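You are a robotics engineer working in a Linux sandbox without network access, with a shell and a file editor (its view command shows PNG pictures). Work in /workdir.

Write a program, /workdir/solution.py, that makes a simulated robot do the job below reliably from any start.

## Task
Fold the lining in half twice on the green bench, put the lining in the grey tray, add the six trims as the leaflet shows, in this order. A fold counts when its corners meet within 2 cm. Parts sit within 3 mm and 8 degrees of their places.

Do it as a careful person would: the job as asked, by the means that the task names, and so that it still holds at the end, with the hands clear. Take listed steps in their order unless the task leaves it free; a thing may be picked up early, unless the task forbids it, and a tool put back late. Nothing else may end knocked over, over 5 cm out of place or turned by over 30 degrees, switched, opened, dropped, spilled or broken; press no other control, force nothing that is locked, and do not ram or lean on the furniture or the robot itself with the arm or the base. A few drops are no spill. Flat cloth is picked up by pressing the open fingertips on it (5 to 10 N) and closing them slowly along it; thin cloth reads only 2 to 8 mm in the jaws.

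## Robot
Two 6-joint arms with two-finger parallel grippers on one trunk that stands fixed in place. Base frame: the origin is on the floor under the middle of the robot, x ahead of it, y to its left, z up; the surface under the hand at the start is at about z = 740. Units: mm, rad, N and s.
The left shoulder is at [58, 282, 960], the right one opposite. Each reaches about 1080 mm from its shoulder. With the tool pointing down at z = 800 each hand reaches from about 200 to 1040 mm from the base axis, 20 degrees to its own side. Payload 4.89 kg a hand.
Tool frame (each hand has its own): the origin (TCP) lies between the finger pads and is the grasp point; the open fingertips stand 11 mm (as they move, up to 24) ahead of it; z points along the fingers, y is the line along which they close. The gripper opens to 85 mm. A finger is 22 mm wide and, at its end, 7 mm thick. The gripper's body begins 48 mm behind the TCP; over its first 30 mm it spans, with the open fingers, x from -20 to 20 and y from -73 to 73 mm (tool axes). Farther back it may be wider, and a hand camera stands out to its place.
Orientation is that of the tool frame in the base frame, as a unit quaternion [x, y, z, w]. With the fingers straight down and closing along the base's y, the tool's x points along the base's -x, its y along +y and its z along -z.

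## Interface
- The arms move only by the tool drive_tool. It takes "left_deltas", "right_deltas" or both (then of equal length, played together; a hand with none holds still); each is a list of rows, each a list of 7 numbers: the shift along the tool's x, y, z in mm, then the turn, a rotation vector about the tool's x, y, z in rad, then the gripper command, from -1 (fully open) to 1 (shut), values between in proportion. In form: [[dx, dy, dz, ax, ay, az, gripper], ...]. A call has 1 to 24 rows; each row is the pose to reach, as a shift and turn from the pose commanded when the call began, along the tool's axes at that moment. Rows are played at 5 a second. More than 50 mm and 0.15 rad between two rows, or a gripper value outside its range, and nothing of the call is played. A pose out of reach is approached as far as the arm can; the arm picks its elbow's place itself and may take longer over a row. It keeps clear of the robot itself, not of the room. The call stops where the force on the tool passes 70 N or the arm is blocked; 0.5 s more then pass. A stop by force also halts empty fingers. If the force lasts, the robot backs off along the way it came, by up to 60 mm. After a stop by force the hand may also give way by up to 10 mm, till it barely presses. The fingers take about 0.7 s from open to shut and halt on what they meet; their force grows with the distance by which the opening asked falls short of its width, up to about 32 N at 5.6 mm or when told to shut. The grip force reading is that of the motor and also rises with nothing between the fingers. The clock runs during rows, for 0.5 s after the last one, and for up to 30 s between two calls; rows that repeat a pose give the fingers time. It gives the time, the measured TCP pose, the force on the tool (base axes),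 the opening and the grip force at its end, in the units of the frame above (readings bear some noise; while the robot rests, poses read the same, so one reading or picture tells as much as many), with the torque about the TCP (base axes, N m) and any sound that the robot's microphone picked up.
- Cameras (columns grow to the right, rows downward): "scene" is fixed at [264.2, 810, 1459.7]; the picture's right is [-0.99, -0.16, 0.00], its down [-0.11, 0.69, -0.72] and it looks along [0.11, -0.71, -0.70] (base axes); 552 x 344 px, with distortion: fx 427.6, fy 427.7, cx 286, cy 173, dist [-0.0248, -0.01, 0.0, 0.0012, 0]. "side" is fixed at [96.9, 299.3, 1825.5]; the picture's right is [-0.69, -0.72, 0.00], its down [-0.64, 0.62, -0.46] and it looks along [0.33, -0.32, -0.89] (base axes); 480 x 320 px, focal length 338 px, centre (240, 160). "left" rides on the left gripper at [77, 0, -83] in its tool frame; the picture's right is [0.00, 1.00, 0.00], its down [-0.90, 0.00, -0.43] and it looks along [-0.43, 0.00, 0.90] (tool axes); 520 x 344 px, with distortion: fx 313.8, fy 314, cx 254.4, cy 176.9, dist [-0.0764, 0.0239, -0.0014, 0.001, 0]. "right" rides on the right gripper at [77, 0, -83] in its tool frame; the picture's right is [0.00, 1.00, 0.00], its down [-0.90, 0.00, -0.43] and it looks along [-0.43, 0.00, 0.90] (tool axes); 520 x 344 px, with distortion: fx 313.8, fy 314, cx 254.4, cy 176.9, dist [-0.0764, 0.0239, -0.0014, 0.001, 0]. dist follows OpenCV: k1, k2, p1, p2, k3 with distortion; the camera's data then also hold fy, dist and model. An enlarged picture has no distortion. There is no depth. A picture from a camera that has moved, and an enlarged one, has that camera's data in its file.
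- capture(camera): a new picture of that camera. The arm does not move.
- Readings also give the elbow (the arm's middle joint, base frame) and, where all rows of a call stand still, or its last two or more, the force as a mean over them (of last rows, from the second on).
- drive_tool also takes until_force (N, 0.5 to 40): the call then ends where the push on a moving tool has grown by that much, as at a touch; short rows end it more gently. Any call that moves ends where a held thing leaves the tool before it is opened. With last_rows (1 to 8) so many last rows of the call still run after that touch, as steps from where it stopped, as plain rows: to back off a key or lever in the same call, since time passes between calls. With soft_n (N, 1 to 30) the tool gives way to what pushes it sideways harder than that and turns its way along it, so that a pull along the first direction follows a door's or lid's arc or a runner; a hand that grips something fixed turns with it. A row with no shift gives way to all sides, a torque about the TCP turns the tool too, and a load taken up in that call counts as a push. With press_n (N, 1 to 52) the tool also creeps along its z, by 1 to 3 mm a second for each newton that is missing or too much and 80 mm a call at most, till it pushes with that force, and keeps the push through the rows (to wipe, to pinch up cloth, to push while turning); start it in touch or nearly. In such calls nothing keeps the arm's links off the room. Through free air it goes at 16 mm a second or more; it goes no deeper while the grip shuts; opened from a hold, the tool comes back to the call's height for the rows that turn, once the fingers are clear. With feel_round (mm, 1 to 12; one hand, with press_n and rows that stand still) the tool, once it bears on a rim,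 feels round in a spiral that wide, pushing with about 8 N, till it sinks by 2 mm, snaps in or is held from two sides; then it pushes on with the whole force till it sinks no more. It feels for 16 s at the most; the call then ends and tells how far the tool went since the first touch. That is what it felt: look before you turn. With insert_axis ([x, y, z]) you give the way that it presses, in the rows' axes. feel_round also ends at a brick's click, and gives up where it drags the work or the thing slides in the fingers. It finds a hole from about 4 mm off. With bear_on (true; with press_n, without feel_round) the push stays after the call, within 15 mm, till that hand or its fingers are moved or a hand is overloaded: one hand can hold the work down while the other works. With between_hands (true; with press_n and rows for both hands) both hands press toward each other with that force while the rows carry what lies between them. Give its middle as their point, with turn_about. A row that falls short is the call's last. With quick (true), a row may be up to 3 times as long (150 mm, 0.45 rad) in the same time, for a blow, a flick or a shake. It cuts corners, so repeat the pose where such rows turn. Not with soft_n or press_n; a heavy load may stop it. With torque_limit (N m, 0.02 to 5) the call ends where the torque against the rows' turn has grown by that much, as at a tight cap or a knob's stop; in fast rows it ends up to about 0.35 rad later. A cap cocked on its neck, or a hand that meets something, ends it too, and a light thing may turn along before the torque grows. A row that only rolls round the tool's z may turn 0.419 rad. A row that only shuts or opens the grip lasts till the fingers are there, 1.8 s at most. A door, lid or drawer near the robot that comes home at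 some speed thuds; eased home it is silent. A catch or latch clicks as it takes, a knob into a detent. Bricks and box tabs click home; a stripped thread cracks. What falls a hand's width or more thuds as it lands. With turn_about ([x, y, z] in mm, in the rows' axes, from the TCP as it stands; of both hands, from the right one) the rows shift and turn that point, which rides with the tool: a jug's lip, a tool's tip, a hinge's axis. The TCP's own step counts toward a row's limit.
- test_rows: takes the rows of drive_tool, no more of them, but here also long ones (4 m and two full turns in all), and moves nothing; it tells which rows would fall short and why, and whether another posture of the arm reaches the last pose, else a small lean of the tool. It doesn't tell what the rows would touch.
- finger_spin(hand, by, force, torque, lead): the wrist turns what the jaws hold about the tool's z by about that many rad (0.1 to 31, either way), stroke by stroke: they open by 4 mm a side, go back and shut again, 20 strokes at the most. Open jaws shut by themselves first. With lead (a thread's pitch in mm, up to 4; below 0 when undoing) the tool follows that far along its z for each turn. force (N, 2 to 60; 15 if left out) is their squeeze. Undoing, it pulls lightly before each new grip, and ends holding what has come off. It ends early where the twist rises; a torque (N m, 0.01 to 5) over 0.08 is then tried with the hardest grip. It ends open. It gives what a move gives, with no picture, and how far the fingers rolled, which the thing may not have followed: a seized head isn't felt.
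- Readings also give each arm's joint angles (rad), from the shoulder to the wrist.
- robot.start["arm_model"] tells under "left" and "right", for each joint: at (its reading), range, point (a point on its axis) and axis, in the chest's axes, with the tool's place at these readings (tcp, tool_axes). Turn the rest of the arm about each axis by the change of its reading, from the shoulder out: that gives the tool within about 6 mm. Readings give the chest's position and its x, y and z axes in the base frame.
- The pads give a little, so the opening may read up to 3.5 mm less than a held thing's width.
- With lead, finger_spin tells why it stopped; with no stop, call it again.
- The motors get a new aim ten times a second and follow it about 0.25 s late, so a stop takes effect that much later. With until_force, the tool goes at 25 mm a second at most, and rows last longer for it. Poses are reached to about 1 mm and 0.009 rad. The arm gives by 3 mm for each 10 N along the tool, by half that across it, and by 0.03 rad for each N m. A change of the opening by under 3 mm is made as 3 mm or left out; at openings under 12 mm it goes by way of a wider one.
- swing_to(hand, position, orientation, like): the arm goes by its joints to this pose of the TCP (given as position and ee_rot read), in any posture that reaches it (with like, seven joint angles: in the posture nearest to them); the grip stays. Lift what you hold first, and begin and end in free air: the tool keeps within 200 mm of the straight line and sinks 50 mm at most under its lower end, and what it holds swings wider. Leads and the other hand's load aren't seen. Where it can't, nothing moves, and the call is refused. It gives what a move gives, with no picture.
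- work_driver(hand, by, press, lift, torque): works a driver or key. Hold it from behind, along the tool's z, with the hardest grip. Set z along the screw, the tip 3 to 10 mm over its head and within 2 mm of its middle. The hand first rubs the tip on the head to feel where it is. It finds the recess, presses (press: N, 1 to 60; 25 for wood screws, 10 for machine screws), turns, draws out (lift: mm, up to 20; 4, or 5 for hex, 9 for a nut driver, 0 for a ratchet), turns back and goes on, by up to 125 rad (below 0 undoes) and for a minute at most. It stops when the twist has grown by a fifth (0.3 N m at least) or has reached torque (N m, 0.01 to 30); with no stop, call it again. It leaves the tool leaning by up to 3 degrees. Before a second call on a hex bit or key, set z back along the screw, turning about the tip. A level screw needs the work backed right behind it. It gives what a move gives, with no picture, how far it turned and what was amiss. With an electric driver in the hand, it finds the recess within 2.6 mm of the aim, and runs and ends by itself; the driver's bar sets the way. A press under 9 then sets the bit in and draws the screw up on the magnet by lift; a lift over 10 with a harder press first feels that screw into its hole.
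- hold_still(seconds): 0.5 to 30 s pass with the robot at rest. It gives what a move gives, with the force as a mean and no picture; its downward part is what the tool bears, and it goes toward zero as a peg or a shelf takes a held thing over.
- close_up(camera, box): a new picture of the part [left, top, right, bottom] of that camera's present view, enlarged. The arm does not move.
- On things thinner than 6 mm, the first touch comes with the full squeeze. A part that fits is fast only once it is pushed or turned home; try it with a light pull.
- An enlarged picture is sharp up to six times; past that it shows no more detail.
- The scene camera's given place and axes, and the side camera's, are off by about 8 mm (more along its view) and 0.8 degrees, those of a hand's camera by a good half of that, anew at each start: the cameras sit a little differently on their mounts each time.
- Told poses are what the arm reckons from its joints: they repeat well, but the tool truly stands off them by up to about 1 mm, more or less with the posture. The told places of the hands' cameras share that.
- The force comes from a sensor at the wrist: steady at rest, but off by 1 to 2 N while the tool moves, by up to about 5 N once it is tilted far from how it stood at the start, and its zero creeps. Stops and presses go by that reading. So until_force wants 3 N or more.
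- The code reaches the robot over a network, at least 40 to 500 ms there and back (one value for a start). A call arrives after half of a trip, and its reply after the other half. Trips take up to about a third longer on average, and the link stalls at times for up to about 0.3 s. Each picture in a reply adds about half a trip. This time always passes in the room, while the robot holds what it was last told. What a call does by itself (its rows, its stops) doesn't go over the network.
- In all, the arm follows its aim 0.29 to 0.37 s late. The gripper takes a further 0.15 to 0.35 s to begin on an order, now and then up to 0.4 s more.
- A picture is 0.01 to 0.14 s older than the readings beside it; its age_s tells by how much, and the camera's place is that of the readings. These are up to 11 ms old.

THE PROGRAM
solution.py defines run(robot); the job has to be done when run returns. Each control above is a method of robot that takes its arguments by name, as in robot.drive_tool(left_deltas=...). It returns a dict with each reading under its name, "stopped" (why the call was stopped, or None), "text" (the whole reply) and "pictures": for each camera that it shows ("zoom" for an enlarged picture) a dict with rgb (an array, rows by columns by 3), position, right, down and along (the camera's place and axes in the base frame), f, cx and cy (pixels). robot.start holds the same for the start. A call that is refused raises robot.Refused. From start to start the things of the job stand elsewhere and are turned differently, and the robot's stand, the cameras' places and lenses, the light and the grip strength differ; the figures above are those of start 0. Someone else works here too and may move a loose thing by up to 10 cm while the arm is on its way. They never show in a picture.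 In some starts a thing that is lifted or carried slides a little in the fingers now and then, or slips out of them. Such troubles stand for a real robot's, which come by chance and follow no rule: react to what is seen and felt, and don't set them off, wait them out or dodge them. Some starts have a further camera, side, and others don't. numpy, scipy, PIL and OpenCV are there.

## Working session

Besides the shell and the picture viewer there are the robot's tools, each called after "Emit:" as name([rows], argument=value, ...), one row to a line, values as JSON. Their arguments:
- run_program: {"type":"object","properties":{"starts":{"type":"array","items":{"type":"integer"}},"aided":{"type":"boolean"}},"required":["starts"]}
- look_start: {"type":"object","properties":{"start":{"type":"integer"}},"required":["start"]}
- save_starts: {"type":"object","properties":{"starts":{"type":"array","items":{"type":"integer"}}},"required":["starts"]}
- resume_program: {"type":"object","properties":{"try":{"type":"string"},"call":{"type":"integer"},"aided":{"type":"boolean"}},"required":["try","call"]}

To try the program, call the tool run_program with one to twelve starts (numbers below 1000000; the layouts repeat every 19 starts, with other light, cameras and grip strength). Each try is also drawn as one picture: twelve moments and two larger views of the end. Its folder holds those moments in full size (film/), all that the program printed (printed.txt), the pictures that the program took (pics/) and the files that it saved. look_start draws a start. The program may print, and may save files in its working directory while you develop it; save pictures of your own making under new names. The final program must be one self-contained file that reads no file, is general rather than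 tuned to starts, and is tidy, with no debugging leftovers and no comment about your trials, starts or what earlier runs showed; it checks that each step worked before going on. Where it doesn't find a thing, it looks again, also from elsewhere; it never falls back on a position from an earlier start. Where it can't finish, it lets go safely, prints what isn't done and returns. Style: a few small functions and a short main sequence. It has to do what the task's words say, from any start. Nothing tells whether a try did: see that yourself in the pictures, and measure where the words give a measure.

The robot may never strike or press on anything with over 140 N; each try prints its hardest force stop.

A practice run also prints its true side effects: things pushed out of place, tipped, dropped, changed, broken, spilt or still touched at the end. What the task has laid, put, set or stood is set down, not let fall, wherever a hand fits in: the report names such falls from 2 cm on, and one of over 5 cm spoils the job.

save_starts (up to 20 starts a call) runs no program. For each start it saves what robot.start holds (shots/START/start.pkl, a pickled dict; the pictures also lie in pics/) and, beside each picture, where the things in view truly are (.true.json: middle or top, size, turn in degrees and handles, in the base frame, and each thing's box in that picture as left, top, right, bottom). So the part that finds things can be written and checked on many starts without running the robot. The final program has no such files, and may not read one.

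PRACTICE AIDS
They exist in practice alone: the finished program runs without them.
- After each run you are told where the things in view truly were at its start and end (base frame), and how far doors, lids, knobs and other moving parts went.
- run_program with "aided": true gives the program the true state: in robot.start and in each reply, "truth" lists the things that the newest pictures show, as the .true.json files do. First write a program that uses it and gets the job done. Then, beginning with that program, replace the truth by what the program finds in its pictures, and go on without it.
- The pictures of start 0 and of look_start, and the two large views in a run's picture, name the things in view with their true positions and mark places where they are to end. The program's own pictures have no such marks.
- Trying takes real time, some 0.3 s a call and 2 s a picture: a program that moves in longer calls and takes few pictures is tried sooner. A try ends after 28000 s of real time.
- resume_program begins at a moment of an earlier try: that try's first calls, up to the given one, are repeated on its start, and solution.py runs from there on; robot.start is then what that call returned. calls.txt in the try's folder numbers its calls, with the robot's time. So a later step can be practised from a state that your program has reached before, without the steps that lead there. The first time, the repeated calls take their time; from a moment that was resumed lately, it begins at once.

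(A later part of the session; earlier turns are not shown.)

View /workdir/tmp/a.png

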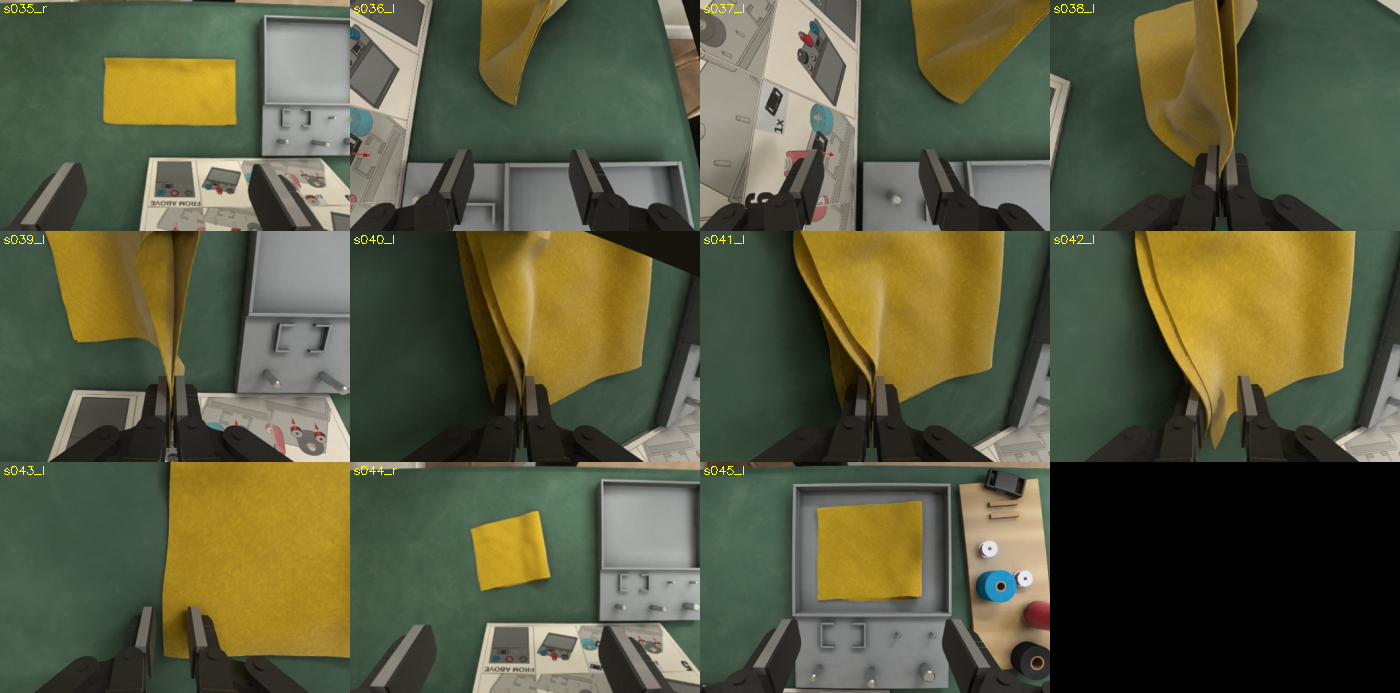

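```bash
cd /workdir; wc -l dev/p*.py dev/dbg.py dev/e52.py; cat dev/p1_core.py
```

```text
  342 dev/p1_core.py
  107 dev/p2_clothsee.py
   90 dev/p3_survey.py
  187 dev/p4_spread.py
  163 dev/p5_fold.py
  167 dev/p6_trimsee.py
  291 dev/p7_trims.py
  114 dev/dbg.py
   23 dev/e52.py
 1484 total
"""Spreads the lining, folds it twice, lays it in the tray and adds the six trims.

Lengths are in mm, in the base frame. Everything is found with the two hand cameras.
"""
import re
from contextlib import suppress

import cv2
import numpy as np
from scipy import ndimage
from scipy.optimize import least_squares
from scipy.signal import find_peaks
from scipy.spatial.transform import Rotation

HANDS = ('left', 'right')
SHOULDER = {'left': np.array([60., 420.]), 'right': np.array([60., -420.])}
REACH = 880.            # from a shoulder's axis, with the tool pointing down
BENCH = 740.
TRAVEL = 1080.          # tool height that clears everything on the bench
OPEN = 85.
FINGERS = 24.           # the shut fingertips stand this far ahead of the TCP
X, Y, Z = np.eye(3)
CAMERA_AT = np.array([77., 0., -83.])
CAMERA_AXIS = np.array([-0.4305, 0., 0.9026])
CAMERA_TILT = 25.5


class Failed(Exception):
    """A step could not be done."""


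# ---------------------------------------------------------------- geometry

def unit(v):
    return np.asarray(v, float) / np.linalg.norm(v)


def at(xy, z):
    return np.array([xy[0], xy[1], z], float)


def heading(v):
    return np.degrees(np.arctan2(v[1], v[0]))


def bearing(degrees):
    return np.array([np.cos(np.radians(degrees)), np.sin(np.radians(degrees))])


def leftward(v):
    return np.array([-v[1], v[0]])


def half_turn(degrees, around=0.):
    """The angle, give or take half turns, that lies nearest to `around`."""
    return (degrees - around + 90) % 180 - 90 + around


def tool(yaw=0., lean=0.):
    """Tool axes: fingers down, leaning away from the camera's side by `lean`, turned by `yaw`."""
    return Rotation.from_euler('yz', [180 - lean, yaw], degrees=True).as_matrix()


def turn(axis, degrees):
    return Rotation.from_rotvec(unit(axis) * np.radians(degrees)).as_matrix()


def blend(axes, other, share):
    return axes @ Rotation.from_rotvec(Rotation.from_matrix(axes.T @ other).as_rotvec() * share).as_matrix()


def reach_of_fingers(opening):
    return FINGERS - 13 * (opening / OPEN) ** 3


def by_tips(tips, axes):
    """The pose that puts the shut fingertips at `tips`."""
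    return tips - axes[:, 2] * FINGERS, axes


def wrist(hand, place, axes):
    """Where the wrist and the forearm's end stand for a pose of the tool, and the heading of the arm."""
    side = 1 if hand == 'right' else -1
    centre = place - 242 * axes[:, 2]
    out = centre[:2] - SHOULDER[hand]
    course = heading(out) - side * np.degrees(np.arcsin(min(134 / np.linalg.norm(out), 1)))
    inward = side * at(leftward(bearing(course)), 0)
    return centre, centre + 100 * side * unit(np.cross(inward, axes[:, 2])) - 127 * inward, course


def twist(hand, place, axes):
    """How far the wrist is rolled for that pose; it stops just short of half a turn either way."""
    return (heading(axes[:, 1]) - 90 - wrist(hand, place, axes)[2] + 180) % 360 - 180


def off_body(hand, tips, axes):
    """The pose at `tips`, leaning outward as far as it takes to keep the wrist off the robot."""
    for lean in range(45):
        place, leaning = by_tips(tips, turn(Y, lean) @ axes)
        if np.linalg.norm(wrist(hand, place, leaning)[0][:2] - SHOULDER[hand]) > np.interp(place[2], [850, 1090], [290, 180]):
            break
    return place, leaning


def meeting(places, rays):
    """The point nearest to all the rays, and by how much they miss it."""
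    across = np.eye(3) - np.asarray(rays)[:, :, None] * np.asarray(rays)[:, None]
    point = np.linalg.solve(across.sum(0), np.einsum('nij,nj->i', across, places))
    return point, np.linalg.norm(np.einsum('nij,nj->ni', across, point - places), axis=1).max()


# ---------------------------------------------------------------- cameras

class View:
    """A picture with its camera; `fix` corrects the camera's place on its mount."""

    def __init__(self, picture, fix=np.zeros(6)):
        told = np.array([picture['right'], picture['down'], picture['along']]).T
        self.picture, self.rgb = picture, picture['rgb']
        self.place = picture['position'] + told @ fix[:3]
        self.axes = told @ Rotation.from_rotvec(fix[3:]).as_matrix()
        self.lens = np.array([[picture['f'], 0, picture['cx']],
                              [0, picture.get('fy', picture['f']), picture['cy']], [0, 0, 1]])
        self.dist = np.array(picture.get('dist', np.zeros(5)), float)
        self.shades = {}

    def shade(self, blur):
        if blur not in self.shades:
            self.shades[blur] = np.log(cv2.GaussianBlur(self.rgb.astype(np.float32), (0, 0), blur) + 10)
        return self.shades[blur]

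    def shows(self, pixels):
        """Whether those pixels lie in the picture and beside the open fingers."""
        aside, down = np.moveaxis((pixels - self.lens[:2, 2]) / np.diag(self.lens)[:2], -1, 0)
        return np.all((pixels > 0) & (pixels < self.rgb.shape[1::-1]), -1) & ((down < 0.17) | (np.abs(aside) < 0.33))

    def rays(self, pixels):
        flat = cv2.undistortPoints(np.reshape(pixels, (-1, 1, 2)).astype(float), self.lens, self.dist)[:, 0]
        rays = np.c_[flat, np.ones(len(flat))] @ self.axes.T
        return rays / np.linalg.norm(rays, axis=1, keepdims=True)

    def points(self, pixels, z):
        rays = self.rays(pixels)
        return self.place + rays * (z - self.place[2]) / rays[:, 2:]

    def pixels(self, points):
        seen = (np.asarray(points, float) - self.place) @ self.axes
        depth = np.maximum(seen[..., 2], 1.)
        x, y = seen[..., 0] / depth, seen[..., 1] / depth
        k1, k2, p1, p2, k3 = self.dist
        r2 = np.minimum(x * x + y * y, 2.)
        gain = 1 + r2 * (k1 + r2 * (k2 + r2 * k3))
        bent = np.stack([x * gain + 2 * p1 * x * y + p2 * (r2 + 2 * x * x),
                         y * gain + 2 * p2 * x * y + p1 * (r2 + 2 * y * y)], -1)
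        return bent * np.diag(self.lens)[:2] + self.lens[:2, 2]

    def plan(self, origin, size, z, cell=1.):
        """The picture laid on the level z: rows run along x and columns along y from `origin`."""
        x, y = np.meshgrid(*(o + np.arange(0, s, cell) for o, s in zip(origin, size)), indexing='ij')
        uv = self.pixels(np.stack([x, y, np.full_like(x, z)], -1)).astype(np.float32)
        return cv2.remap(self.rgb, uv[..., 0], uv[..., 1], cv2.INTER_CUBIC)


def feature_tracks(pictures):
    """Rows of (track, picture, column, row) for the features that three pictures or more share."""
    beside_fingers = np.full(pictures[0]['rgb'].shape[:2], 255, np.uint8)
    beside_fingers[215:, :165] = beside_fingers[215:, 345:] = 0
    sift = cv2.SIFT_create(contrastThreshold=0.02, enable_precise_upscale=True)
    found = [sift.detectAndCompute(cv2.cvtColor(p['rgb'], cv2.COLOR_RGB2GRAY), beside_fingers) for p in pictures]
    tracks = {}
    for i, (spots, marks) in enumerate(found):
        for j, (other_spots, other_marks) in enumerate(found):
            if i != j and min(len(spots), len(other_spots)) > 2:
                for best, second in cv2.BFMatcher().knnMatch(marks, other_marks, 2):
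                    if best.distance < 0.75 * second.distance:
                        track = tracks.setdefault((i, best.queryIdx), [(i, *spots[best.queryIdx].pt)])
                        track.append((j, *other_spots[best.trainIdx].pt))
    return np.array([(n, *sight) for n, track in enumerate(tracks.values()) if len(track) > 2 for sight in track])


def mount_error(pictures):
    """The shift and turn of a hand camera that make the rays to shared features meet."""
    scale = np.array([5, 5, 5, .01, .01, .01])

    def misses(x, sights):
        track = sights[:, 0].astype(int)
        rays, places = np.zeros((2, len(sights), 3))
        for j in np.unique(sights[:, 1]).astype(int):
            view, mine = View(pictures[j], x * scale), sights[:, 1] == j
            rays[mine], places[mine] = view.rays(sights[mine, 2:]), view.place
        across = np.eye(3) - rays[:, :, None] * rays[:, None]
        a, b = np.zeros((track.max() + 1, 3, 3)) + 1e-9 * np.eye(3), np.zeros((track.max() + 1, 3, 1))
        np.add.at(a, track, across)
        np.add.at(b, track, across @ places[:, :, None])
        towards = np.linalg.solve(a, b)[track, :, 0] - places
        return pictures[0]['f'] * np.cross(rays, towards / np.linalg.norm(towards, axis=1, keepdims=True))

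    sights, x = feature_tracks(pictures), np.zeros(6)
    for gate in (12, 3, 1.2):
        if len(sights) < 100:
            return None
        kept = sights[~np.isin(sights[:, 0], sights[np.linalg.norm(misses(x, sights), axis=1) > gate, 0])]
        if len(kept) < 100:
            return None
        x = least_squares(lambda v: np.r_[misses(v, kept).ravel(), v], x, loss='soft_l1', f_scale=gate / 4).x
    return x * scale


# ---------------------------------------------------------------- motion

class Rig:
    """The robot, moved by poses in the base frame."""

    def __init__(self, robot):
        self.robot, self.state = robot, robot.start
        self.opening = {hand: OPEN for hand in HANDS}
        self.fix = {hand: np.zeros(6) for hand in HANDS}

    def place(self, hand):
        return np.array(self.state[hand + '_position'], float)

    def axes(self, hand):
        return Rotation.from_quat(self.state[hand + '_ee_rot']).as_matrix()

    def tips(self, hand):
        return self.place(hand) + self.axes(hand)[:, 2] * FINGERS

    def gap(self, hand):
        return self.state[hand + '_finger_gap']

    def force(self, hand):
        return np.array(self.state[hand + '_wrist_force'], float)

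    def drive(self, rows, **options):
        """Plays rows of (shift, turn, opening) for each hand; tells the row that ended the call early, if any."""
        deltas = {hand + '_deltas': [[*map(float, row[:6]), float(np.clip(1 - 2 * row[6] / OPEN, -1, 1))] for row in r]
                  for hand, r in rows.items()}
        self.state = self.robot.drive_tool(**deltas, **options)
        stop = self.state['stopped'] or ''
        short = np.array(re.findall(r'row (\d+):.*?short by ([\d.]+) mm and ([\d.]+) rad', self.state['text']), float)
        ends = [int(row) for row in re.findall(r'in row (\d+)', stop)] + [int(row) for row, _, _ in short]
        last = min(ends) - 1 if ends else None
        self.opening.update({hand: r[-1 if last is None else min(last, len(r) - 1)][6] for hand, r in rows.items()})
        if any(mm > 8 or rad > 0.08 for _, mm, rad in short):
            raise Failed('an arm could not get where it had to')
        if stop and not (self.touched() or 'left the tool' in stop or 'feel_round' in options):
            raise Failed('a hand met something')
        return last

    def touched(self):
        return 'as much as was asked' in (self.state['stopped'] or '')

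    def press(self, rows, force):
        """Plays rows without turns while the tools press, going on where the cloth shifts in the fingers."""
        rows = {hand: np.array(r, float) for hand, r in rows.items()}
        while len(next(iter(rows.values()))):
            last = self.drive(rows, press_n=force)
            if last is None:
                break
            rows = {hand: r[last + 1:] - np.r_[r[min(last, len(r) - 1), :6], 0] for hand, r in rows.items()}

    def plot(self, paths, step):
        """Poses at most `step` apart through each hand's goals, starting where it stands."""
        poses = {hand: [(self.place(hand), self.axes(hand))] for hand in paths}
        for goals in zip(*paths.values()):
            legs = {hand: (*poses[hand][-1], place, poses[hand][-1][1] if axes is None else axes)
                    for hand, (place, axes) in zip(paths, goals)}
            count = 1 + int(max(max(np.linalg.norm(end - start) / step, Rotation.from_matrix(old.T @ new).magnitude() / 0.14)
                                for start, old, end, new in legs.values()))
            for hand, (start, old, end, new) in legs.items():
                poses[hand] += [(start + (end - start) * k, blend(old, new, k)) for k in np.arange(1, count + 1) / count]
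        return poses

    def move(self, paths, step=48., **options):
        """Moves each hand through its list of (place, axes), in time with the other; tells if a touch ended it."""
        poses = self.plot(paths, step)
        count = len(next(iter(poses.values()))) - 1
        for first in range(0, count, 24):
            rows = {}
            for hand, track in poses.items():
                origin, frame = track[first]
                rows[hand] = [[*frame.T @ (place - origin), *Rotation.from_matrix(frame.T @ axes).as_rotvec(),
                               self.opening[hand]] for place, axes in track[first + 1:first + 25]]
            last = self.drive(rows, **options)
            if self.touched():
                return True
            if last is not None:
                rest = min(first + last + 2, count + (not self.state['stopped']))
                return self.move({hand: track[rest:] for hand, track in poses.items()}, step, **options)
        return False

    def route(self, hand, place, axes):
        """The poses of a way to that pose on which the wrist does not roll against its stop."""
        old, new = twist(hand, self.place(hand), self.axes(hand)), twist(hand, place, axes)
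        middle = (self.place(hand) + place) / 2
        return [(middle, tool(wrist(hand, middle, tool())[2] + (old + new) / 2))] * int(abs(new - old) > 140) + [(place, axes)]

    def reaches(self, hand, path):
        origin, frame = self.place(hand), self.axes(hand)
        rows = [[*frame.T @ (place - origin), *Rotation.from_matrix(frame.T @ axes).as_rotvec(), 0.] for place, axes in path]
        return 'hand would fall short' not in self.robot.test_rows(**{hand + '_deltas': np.array(rows).tolist()})['text']

    def go(self, hand, place, axes=None, **options):
        return self.move({hand: [(place, axes)]}, **options)

    def shift(self, hands, by, **options):
        return self.move({hand: [(self.place(hand) + by, None)] for hand in hands}, **options)

    def rise(self, hands, z):
        """Up to that height; an outstretched arm is drawn in on the way."""
        paths = {}
        for hand in hands:
            out = wrist(hand, self.place(hand), self.axes(hand))[0][:2] - SHOULDER[hand]
            if self.place(hand)[2] < z - 3:
                paths[hand] = [(at(self.place(hand)[:2] - unit(out) * max(np.linalg.norm(out) - 830, 0), z), None)]
        if paths:
            self.move(paths)

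    def grip(self, hands, *openings):
        while openings:
            last = self.drive({hand: [[0] * 6 + [opening] for opening in openings] for hand in hands})
            openings = () if last is None else openings[last + 1:]

    def wait(self, seconds=0.5):
        self.state = self.robot.hold_still(seconds=seconds)

    def look(self, hand, box=None):
        if box is None:
            return View(self.robot.capture(camera=hand)['pictures'][hand], self.fix[hand])
        return View(self.robot.close_up(camera=hand, box=box)['pictures']['zoom'], self.fix[hand])

    def look_at(self, hand, target, distance, yaw=0., slant=0., roll=0., box=None):
        """A picture of `target` from that far, slanting outward by `slant` or as far as the reach needs, and sideways by `roll`."""
        for slant in np.arange(slant, slant + 41, 4):
            axes = turn(at(bearing(yaw), 0), roll) @ tool(yaw, slant - CAMERA_TILT)
            place = target - axes @ (CAMERA_AXIS * distance + CAMERA_AT)
            if np.linalg.norm(wrist(hand, place, axes)[1] - at(SHOULDER[hand], 960)) < 795:
                break
        self.opening[hand] = OPEN
        self.move({hand: self.route(hand, place, axes)})
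        self.wait()
        return self.look(hand, box)
```

```bash
cd /workdir; cat dev/p2_clothsee.py dev/p3_survey.py
```

```text
# ---------------------------------------------------------------- seeing the lining

SIDE = 310.             # of the square lining
MAP_ORIGIN, MAP_SIZE = np.array([100., -950.]), np.array([800., 1400.])


def hsv(rgb, blur=1.):
    return np.moveaxis(cv2.cvtColor(cv2.GaussianBlur(rgb, (0, 0), blur), cv2.COLOR_RGB2HSV).astype(float), -1, 0)


def largest(mask):
    labels, count = ndimage.label(mask)
    return labels == 1 + np.argmax(np.bincount(labels.ravel())[1:]) if count else mask


def is_lining(rgb):
    """The patch that holds the most deep yellow, with its paler sheen."""
    hue, saturation, value = hsv(rgb)
    yellow = ndimage.binary_opening((hue > 16.5) & (hue < 36) & (saturation > 85) & (value > 35), iterations=2)
    labels, _ = ndimage.label(yellow)
    deep = np.bincount(labels[yellow & (saturation > 155) & (hue > 18.5)], minlength=1)
    return (labels == np.argmax(deep)) & (deep.max() > 200)


def warmth(rgb):
    return (rgb[..., 0] - rgb[..., 2]) / (rgb[..., 0] + rgb[..., 2] + 5)


def is_bench(rgb):
    hue, saturation, value = hsv(rgb)
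    return (hue > 45) & (hue < 100) & (saturation > 35) & (value > 15)


class Lining:
    """The lining's outline and corners, from a picture taken above it."""

    def __init__(self, view, z=BENCH + 2):
        self.view, self.plan = view, view.plan(MAP_ORIGIN, MAP_SIZE, z)
        core = is_lining(self.plan)
        self.area, self.whole = 0., False
        if core.sum() < 4000:
            return
        soft = cv2.GaussianBlur(self.plan.astype(np.float32), (0, 0), 1.)
        near = ndimage.distance_transform_edt(~core)
        rim = 0.4 * np.median(soft[core], 0) + 0.6 * np.median(soft[(near > 5) & (near < 12)], 0)
        self.mask = ndimage.binary_fill_holes(largest((warmth(soft) > warmth(rim)) & (near < 15)))
        outline = max(cv2.findContours(self.mask.astype(np.uint8), cv2.RETR_EXTERNAL, cv2.CHAIN_APPROX_NONE)[0], key=len)
        outline = ndimage.gaussian_filter1d(outline[:, 0, ::-1] + MAP_ORIGIN, 1.5, axis=0, mode='wrap')
        run = np.r_[0, np.cumsum(np.linalg.norm(np.diff(outline, axis=0), axis=1))]
        self.outline = np.stack([np.interp(np.arange(run[-1]), run, c) for c in outline.T], -1)
        self.area = float(self.mask.sum())
        self.centre = np.array(ndimage.center_of_mass(self.mask)) + MAP_ORIGIN
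        self.shade = np.log(soft[..., :2].sum(-1) + 1)
        self.whole = np.mean(self.plan[(near > 4) & (near < 8)].max(1) == 0) < 0.002
        middle, _, angle = cv2.minAreaRect(self.outline.astype(np.float32))
        self.middle, self.ahead = np.array(middle), bearing((angle + 45) % 90 - 45)
        self.across = leftward(self.ahead)
        self.size = np.ptp(self.outline @ np.c_[self.ahead, self.across], axis=0)
        self.fill = self.area / self.size.prod()

    def edge(self, start, way):
        """Where the outline is crossed on going from `start` along `way`."""
        along, aside = (self.outline - start) @ way, (self.outline - start) @ leftward(way)
        crossing = np.argsort(np.abs(aside) + 1e3 * (along < 0))[:16]
        return start + way * np.median(along[crossing])

    def corners(self):
        """The outline's tips, the likeliest true corner first."""
        ahead, behind = (np.roll(self.outline, k, 0) - self.outline for k in (-16, 16))
        angle = np.degrees(np.arctan2(ahead[:, 0] * behind[:, 1] - ahead[:, 1] * behind[:, 0],
                                      np.sum(ahead * behind, 1))) % 360
        tips = np.flatnonzero((angle == ndimage.minimum_filter1d(angle, 31, mode='wrap')) & (angle < 140))
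        return sorted((Corner(self, i) for i in tips), key=lambda corner: corner.doubt)


class Corner:
    """A tip of the outline: its place, its two edges, and how unlike a flat corner it is."""

    def __init__(self, lining, index):
        outline, self.index = lining.outline, index
        arms = [outline[(index + way * np.arange(5, 45)) % len(outline)] for way in (1, -1)]
        self.edges = [unit(arm[15:25].mean(0) - arm[:10].mean(0)) for arm in arms]
        self.place = outline[index]
        self.angle = np.degrees(np.arccos(np.clip(self.edges[0] @ self.edges[1], -1, 1)))
        normals = [np.array([-edge[1], edge[0]]) for edge in self.edges]
        self.bend = max(np.abs((arm - arm[:25].mean(0)) @ n).max() for arm, n in zip(arms, normals))
        self.blunt = max(abs((self.place - arm[:25].mean(0)) @ n) for arm, n in zip(arms, normals))
        u, v = np.meshgrid(np.arange(6, 40, 2.), np.arange(6, 40, 2.))
        inside = self.place + u.reshape(-1, 1) * self.edges[0] + v.reshape(-1, 1) * self.edges[1]
        self.uneven = np.std(ndimage.map_coordinates(lining.shade, (inside - MAP_ORIGIN).T, order=1, mode='nearest'))
        self.doubt = np.linalg.norm([(self.angle - 88) / 15, self.bend / 5, self.blunt / 3, self.uneven / 0.04])


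def hanging_tips(view, guess):
    """The rays to the lowest tips of the lining that hangs near `guess`."""
    hue, saturation, _ = hsv(view.rgb, 0.6)
    patch = ndimage.binary_propagation(is_lining(view.rgb), np.ones((3, 3)), (hue > 15) & (hue < 42) & (saturation > 85))
    lowest = (patch * np.arange(len(patch))[:, None]).max(0)
    columns, found = find_peaks(lowest, prominence=4, height=1)
    tips = np.c_[columns, found['peak_heights']]
    per_mm = view.lens[0, 0] / np.linalg.norm(guess - view.place)
    tips = tips[np.linalg.norm(tips - view.pixels(guess), axis=1) < 75 * per_mm]
    if not len(tips):
        raise Failed('the corners of the lining were not seen')
    return view.rays(tips[tips[:, 1] > tips[:, 1].max() - 25 * per_mm])


# ---------------------------------------------------------------- the survey

PARK = {'left': np.array([450., 380., TRAVEL]), 'right': np.array([450., -420., TRAVEL])}
SURVEY = [([480, -60, BENCH], 540, 0, 0), ([630, -40, 800], 450, 0, 10), ([600, 40, 800], 420, 60, 30),
          ([630, -40, 800], 380, 0, 45), ([600, -100, 800], 420, -60, 30), ([520, 80, 780], 430, 0, 25)]


def park(rig, *hands):
    """Straight up, then out of the way."""
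    rig.rise(hands, TRAVEL - 100)
    for hand in hands:
        rig.move({hand: rig.route(hand, PARK[hand], tool())})


def stroking(xy):
    """The right hand's pose with its shut fingertips on the bench; near the shoulder it leans, as upright it chatters."""
    lean = np.interp(np.linalg.norm(xy - SHOULDER['right']), [430, 530], [25, 0])
    place, axes = off_body('right', at(xy, BENCH), turn(Y, lean) @ tool())
    return place + [-0.4 * lean, 0, 11 * abs(axes[2, 0])], axes


class Bench:
    """Where the bench is bare (or under the lining): a site for folding, and a spot with room to turn the lining."""

    def __init__(self, views):
        plans = [view.plan(MAP_ORIGIN, MAP_SIZE, BENCH, 4.) for view in views]
        bare = np.any([ndimage.binary_opening(is_bench(plan) | is_lining(plan)) for plan in plans], 0)
        bare = ndimage.binary_fill_holes(largest(ndimage.binary_closing(bare, iterations=2)))
        self.clearance = 4 * ndimage.distance_transform_edt(bare)
        self.wall = MAP_ORIGIN[1] + 4 * np.median(np.argmax(bare[80:130], 1))
        for depth in range(360, 300, -8):
            fits = np.argwhere(ndimage.minimum_filter(bare, (depth // 4, 109), mode='constant')) * 4 + MAP_ORIGIN
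            fits = fits[(fits[:, 1] > -480) & (fits[:, 1] < 0)]
            if len(fits):
                break
        else:
            raise Failed('there is no room on the bench to spread the lining')
        self.site = fits[fits[:, 1] > fits[:, 1].max() - 10].mean(0)
        roomy = np.argwhere(self.clearance >= min(self.clearance.max(), 228)) * 4 + MAP_ORIGIN
        self.spot = roomy[np.argmin(np.linalg.norm(roomy - self.site, axis=1))]

    def room(self, xy):
        return ndimage.map_coordinates(self.clearance, (np.reshape(xy, (-1, 2)) - MAP_ORIGIN).T / 4, order=1)

    def reached(self, xy, margin):
        """Whether the right hand can touch the bench there, clear of the robot, the wall and all that stands about."""
        out, (centre, forearm, _) = xy - SHOULDER['right'], wrist('right', *stroking(xy))
        return 185 < np.linalg.norm(out) < REACH and abs(leftward(unit(out)) @ xy) > 215 and \
            self.room(xy)[0] > 10 and self.room(centre[:2])[0] > margin and forearm[1] > self.wall + 85


def survey(rig):
    """Finds how each hand's camera really sits, from its pictures of the leaflet and the tray."""
    park(rig, *HANDS)
    views = []
    for hand in HANDS:
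        pictures = []
        for shift in (0, -80, 80):
            pictures += [rig.look_at(hand, np.add(target, [0, shift, 0]), *how).picture for target, *how in SURVEY]
            fix = mount_error(pictures)
            if fix is not None:
                break
        else:
            raise Failed(f'the {hand} camera could not be calibrated')
        rig.fix[hand] = fix
        views += [View(picture, fix) for picture in pictures]
        if hand == 'right':
            views += [rig.look_at(hand, at([x, -500], BENCH), 540) for x in (620, 470)]
        else:
            park(rig, hand)
    return Bench(views)


def find_lining(rig, guess):
    """Looks from above until the whole lining is in the middle of the picture."""
    rig.rise(HANDS, TRAVEL - 100)
    if rig.place('left')[1] < 250:
        park(rig, 'left')
    elsewhere = [np.array(xy, float) for xy in ([450, -450], [450, -100], [600, -550], [450, 100])]
    for _ in range(8):
        spot = np.clip(guess + [70, 0], [440, -560], [700, 60])
        lining = Lining(rig.look_at('right', at(spot, BENCH), 520))
        if lining.area and lining.whole and np.linalg.norm(lining.centre - guess) < 70:
            return lining
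        if not lining.area and not elsewhere:
            break
        guess = lining.centre if lining.area else elsewhere.pop(0)
    raise Failed('the lining was not found')
```

```bash
cd /workdir; cat dev/p4_spread.py
```

```text
# ---------------------------------------------------------------- spreading the lining

SIGN = {'left': 1, 'right': -1}
INSET = 13.             # the lining is pinched this far from its edge


def slide(rig, start, end):
    """The right hand draws the cloth from `start` to `end` under its fingertips."""
    place, axes = stroking(start)
    rig.opening['right'] = 0
    rig.move({'right': [(place + height * Z, axes) for height in (160, 40)]})
    rig.go('right', place + 4 * Z, axes, step=10)
    rig.press({'right': [[0] * 7] * 8}, 7)
    sunk = rig.place('right')[2] - place[2]
    path = [stroking(start + (end - start) * k) for k in np.linspace(0, 1, 2 + int(np.linalg.norm(end - start) / 9))[1:]]
    rig.move({'right': [(place + sunk * Z, axes) for place, axes in path]}, press_n=7)
    note('leg')
    rig.shift(['right'], 60 * Z, step=25)


def pulls(bench, lining, corner, longest):
    """The (start, end, swerve) of the outward pulls at that tip of the lining for which there is room."""
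    away = heading(unit(-sum(corner.edges)) + unit(corner.place - lining.centre))
    for swerve in range(-60, 61, 10):
        for length in np.arange(30, longest + 1, 10):
            start = corner.place + (18 + length / 12) * unit(sum(corner.edges))
            end = start + length * bearing(away + swerve)
            if not bench.reached(start, 30) or not bench.reached(end, 60) or np.linalg.norm(end - SHOULDER['right']) < 220:
                break
            yield start, end, swerve


def opening_pull(bench, lining, pulled):
    """The start and end of the pull most likely to open the lining; tips near `pulled` have just had one."""
    options = []
    for corner in lining.corners():
        wanted = np.clip(260 - np.linalg.norm(corner.place - lining.centre), 40, 150) * (1.4 if lining.area < 55000 else 1)
        for start, end, swerve in pulls(bench, lining, corner, wanted):
            fresh = 0.1 if min((np.linalg.norm(start - last) for last in pulled), default=99) < 45 else 1
            roomy = 1 + np.clip((bench.spot - lining.centre) @ unit(end - start) / 300, -0.5, 0.5)
            worth = fresh * roomy * np.linalg.norm(end - start) * np.cos(np.radians(swerve)) / (1 + corner.doubt / 3)
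            options.append((-worth, *start, *end))
    if not options:
        raise Failed('no corner of the lining is within reach')
    return np.reshape(min(options)[1:], (2, 2))


def awkwardness(bench, middle, ahead):
    """By how much the ends of the lining's middle line lie beyond the hands' easy reach."""
    misses = [3 * (abs(heading(ahead)) - 45)]
    for hand in HANDS:
        xy = middle + SIGN[hand] * leftward(ahead) * (SIDE / 2 - INSET)
        out = xy - SHOULDER[hand]
        misses += [300 - np.linalg.norm(out), (460 - np.linalg.norm(out)) / 4, np.linalg.norm(out) - 850, 255 - abs(leftward(unit(out)) @ xy),
                   70 - bench.room(xy)[0], bench.wall + 85 - wrist(hand, at(xy, BENCH), tool())[1][1]]
    return np.maximum(misses, 0).sum()


def towing_pull(bench, lining, ahead):
    """The start and end of the pull that best brings the flat lining within reach; it follows like a trailer."""
    options = []
    for corner in lining.corners():
        for start, end, swerve in pulls(bench, lining, corner, 180) if corner.doubt < 2 else ():
            length, way = np.linalg.norm(end - start), heading(end - start)
            skew = (heading(start - lining.middle) - way + 180) % 360 - 180
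            rest = 2 * np.degrees(np.arctan(np.tan(np.radians(skew / 2)) * np.exp(-length / 270)))
            middle = end - np.linalg.norm(start - lining.middle) * bearing(way + rest)
            cost = sum(awkwardness(bench, middle + off, bearing(heading(ahead) + rest - skew + more))
                       for off, more in (([15, 0], 4), ([-15, 0], -4), ([0, 15], 0), ([0, -15], 0)))
            options.append((cost / 4 + length / 20 + abs(swerve) / 10, *start, *end))
    return np.reshape(min(options)[1:], (2, 2)) if options else opening_pull(bench, lining, [])


def way_to_fold(bench, lining):
    """The handiest direction across a middle line whose ends both lie flat, and how deep its corners are tucked."""
    ways = []
    for ahead in (lining.ahead, lining.across, -lining.ahead, -lining.across):
        along, aside = ((lining.outline - lining.middle) @ np.c_[ahead, leftward(ahead)]).T
        inside = np.minimum(np.ptp(along) / 2 - np.abs(along), np.ptp(aside) / 2 - np.abs(aside))
        if np.abs(lining.size - SIDE - 6).max() < 9 and lining.fill > 0.8 and inside[np.abs(along) < 50].max() < 10:
            cost = awkwardness(bench, lining.middle, ahead) + inside[along > 0].max() + abs(heading(ahead)) / 10
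            ways.append((cost, inside.max(), *ahead))
    return (np.array(min(ways)[2:]), min(ways)[1]) if ways else (None, np.inf)


def drape(rig, xy, way, path):
    """The right hand pinches the cloth up at `xy`, carries it through the (place, height) of `path` and lets go."""
    axes = tool(half_turn(heading(way)))
    pinch(rig, {'right': (xy, off_body('right', at(xy, BENCH), axes)[1])}, 30.)
    rig.move({'right': [off_body('right', at(place, BENCH + height), axes) for place, height in path]}, step=20)
    put_down(rig)


def open_tuck(rig, bench, lining):
    """Lifts the fold of the largest tucked corner, so that the corner falls open; tells whether there was one."""
    square = [lining.middle + (a * lining.ahead * lining.size[0] + b * lining.across * lining.size[1]) / 2
              for a in (1, -1) for b in (1, -1)]
    inward = max((lining.outline[np.argmin(np.linalg.norm(lining.outline - tip, axis=1))] - tip for tip in square),
                 key=np.linalg.norm)
    depth, inward = np.linalg.norm(inward), unit(inward)
    xy = min(square, key=lambda tip: tip @ inward) + inward * (depth + 20)
    if depth < 25 or lining.area < 0.7 * SIDE ** 2 or not bench.reached(xy, 50):
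        return False
    drape(rig, xy, inward, [(xy + inward * 10, 40), (xy + inward * (depth / 2 + 20), depth + 60),
                            (xy + inward * (depth + 45), depth / 2 + 10), (xy + inward * (depth + 35), 14)])
    return True


def unfold(rig, bench):
    """Lets the lining hang from its far edge, so that all its folds fall open, and lays it on the bench again."""
    lining = find_lining(rig, bench.site)
    xy = lining.edge(lining.centre, X[:2]) - 25 * X[:2]
    drape(rig, xy, X[:2], [(xy, 370)] + [(bench.spot + [x, 0], height) for x, height in ((-120, 360), (-60, 270), (150, 14))])


def spread_out(rig, bench):
    """Pulls the lining flat by its tips and within reach; a corner that stays tucked under falls open in the fold."""
    lining, pulled, idle, tows = find_lining(rig, bench.spot), [], 0, 0
    for _ in range(20):
        ahead, tucked = way_to_fold(bench, lining)
        flat = ahead is not None and (tucked < 7 or idle > 1) and tucked < V['tuck']
        if flat and awkwardness(bench, lining.middle, ahead) <= 4 * tows:
            return lining, ahead
        area, guess, tows = lining.area, lining.centre, tows + flat
        try:
            if not flat and idle > 1 and open_tuck(rig, bench, lining):
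                pulled, idle = [], -1
            else:
                start, end = towing_pull(bench, lining, ahead) if flat else opening_pull(bench, lining, pulled[-2:])
                slide(rig, start, end)
                pulled, guess = pulled + [end], guess + (end - start) / 2
        except Failed:
            put_down(rig)
        lining = find_lining(rig, guess)
        idle = 0 if lining.area > area + 2500 else idle + 1
    raise Failed('the lining could not be spread flat')


# ---------------------------------------------------------------- taking cloth

def pinch(rig, poses, opening, drift=0.):
    """Presses the open fingertips on the cloth and closes them slowly along it; a pose is (place, axes).

    With a drift of 1 or -1, one finger stays where it is and the other one goes all the way.
    """
    openings = [opening] * 8 + [*np.linspace(opening, 0, int(opening / 4) + 2)[1:], 0, 0, 0]
    for force in (7, 10, 10):
        rig.opening.update(dict.fromkeys(poses, opening))
        for heights, step in (((200, 30) if force == 7 else (30,), 48), ((3,), 8)):
            rig.move({hand: [by_tips(at(xy, BENCH + h), axes) for h in heights] for hand, (xy, axes) in poses.items()}, step=step)
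        rig.press({hand: [[0, drift * (opening - now) / 2, 0, 0, 0, 0, now] for now in openings] for hand in poses}, force)
        rig.grip(poses, 0, 0)
        note('pressed')
        poses = {hand: pose for hand, pose in poses.items() if rig.gap(hand) < 0.8}
        if not poses:
            return
        rig.shift(poses, 25 * Z)
    raise Failed('the lining could not be pinched up')


def holding(rig, hands):
    if min(rig.gap(hand) for hand in hands) < 0.8:
        raise Failed('the lining is not in the fingers')


def put_down(rig):
    """Lowers whatever cloth the hands still hold, lets go of it and draws the hands back."""
    shut = [hand for hand in HANDS if rig.opening[hand] < 15]
    held = [hand for hand in shut if rig.gap(hand) > 0.8]
    drop = min((rig.tips(hand)[2] - BENCH - 15 for hand in held), default=0)
    with suppress(Failed):
        if drop > 80:
            rig.shift(held, -Z * (drop - 80), step=30)
        if drop > 3:
            rig.shift(held, -Z * min(drop, 80), until_force=5)
    with suppress(Failed):
        if shut:
            rig.grip(shut, 10, 20, 30, 30, 30)
    close = np.linalg.norm(rig.place('left') - rig.place('right')) < 260
    for hand, other in (HANDS, HANDS[::-1]):
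        with suppress(Failed):
            if rig.place(hand)[2] < TRAVEL - 120:
                apart = unit((rig.place(hand) - rig.place(other)) * [1, 1, 0]) * 50 * close
                back = rig.place(hand) - 45 * rig.axes(hand)[:, 2]
                rig.move({hand: [(back, None), (back + apart + 50 * Z, None)]}, step=15)
```

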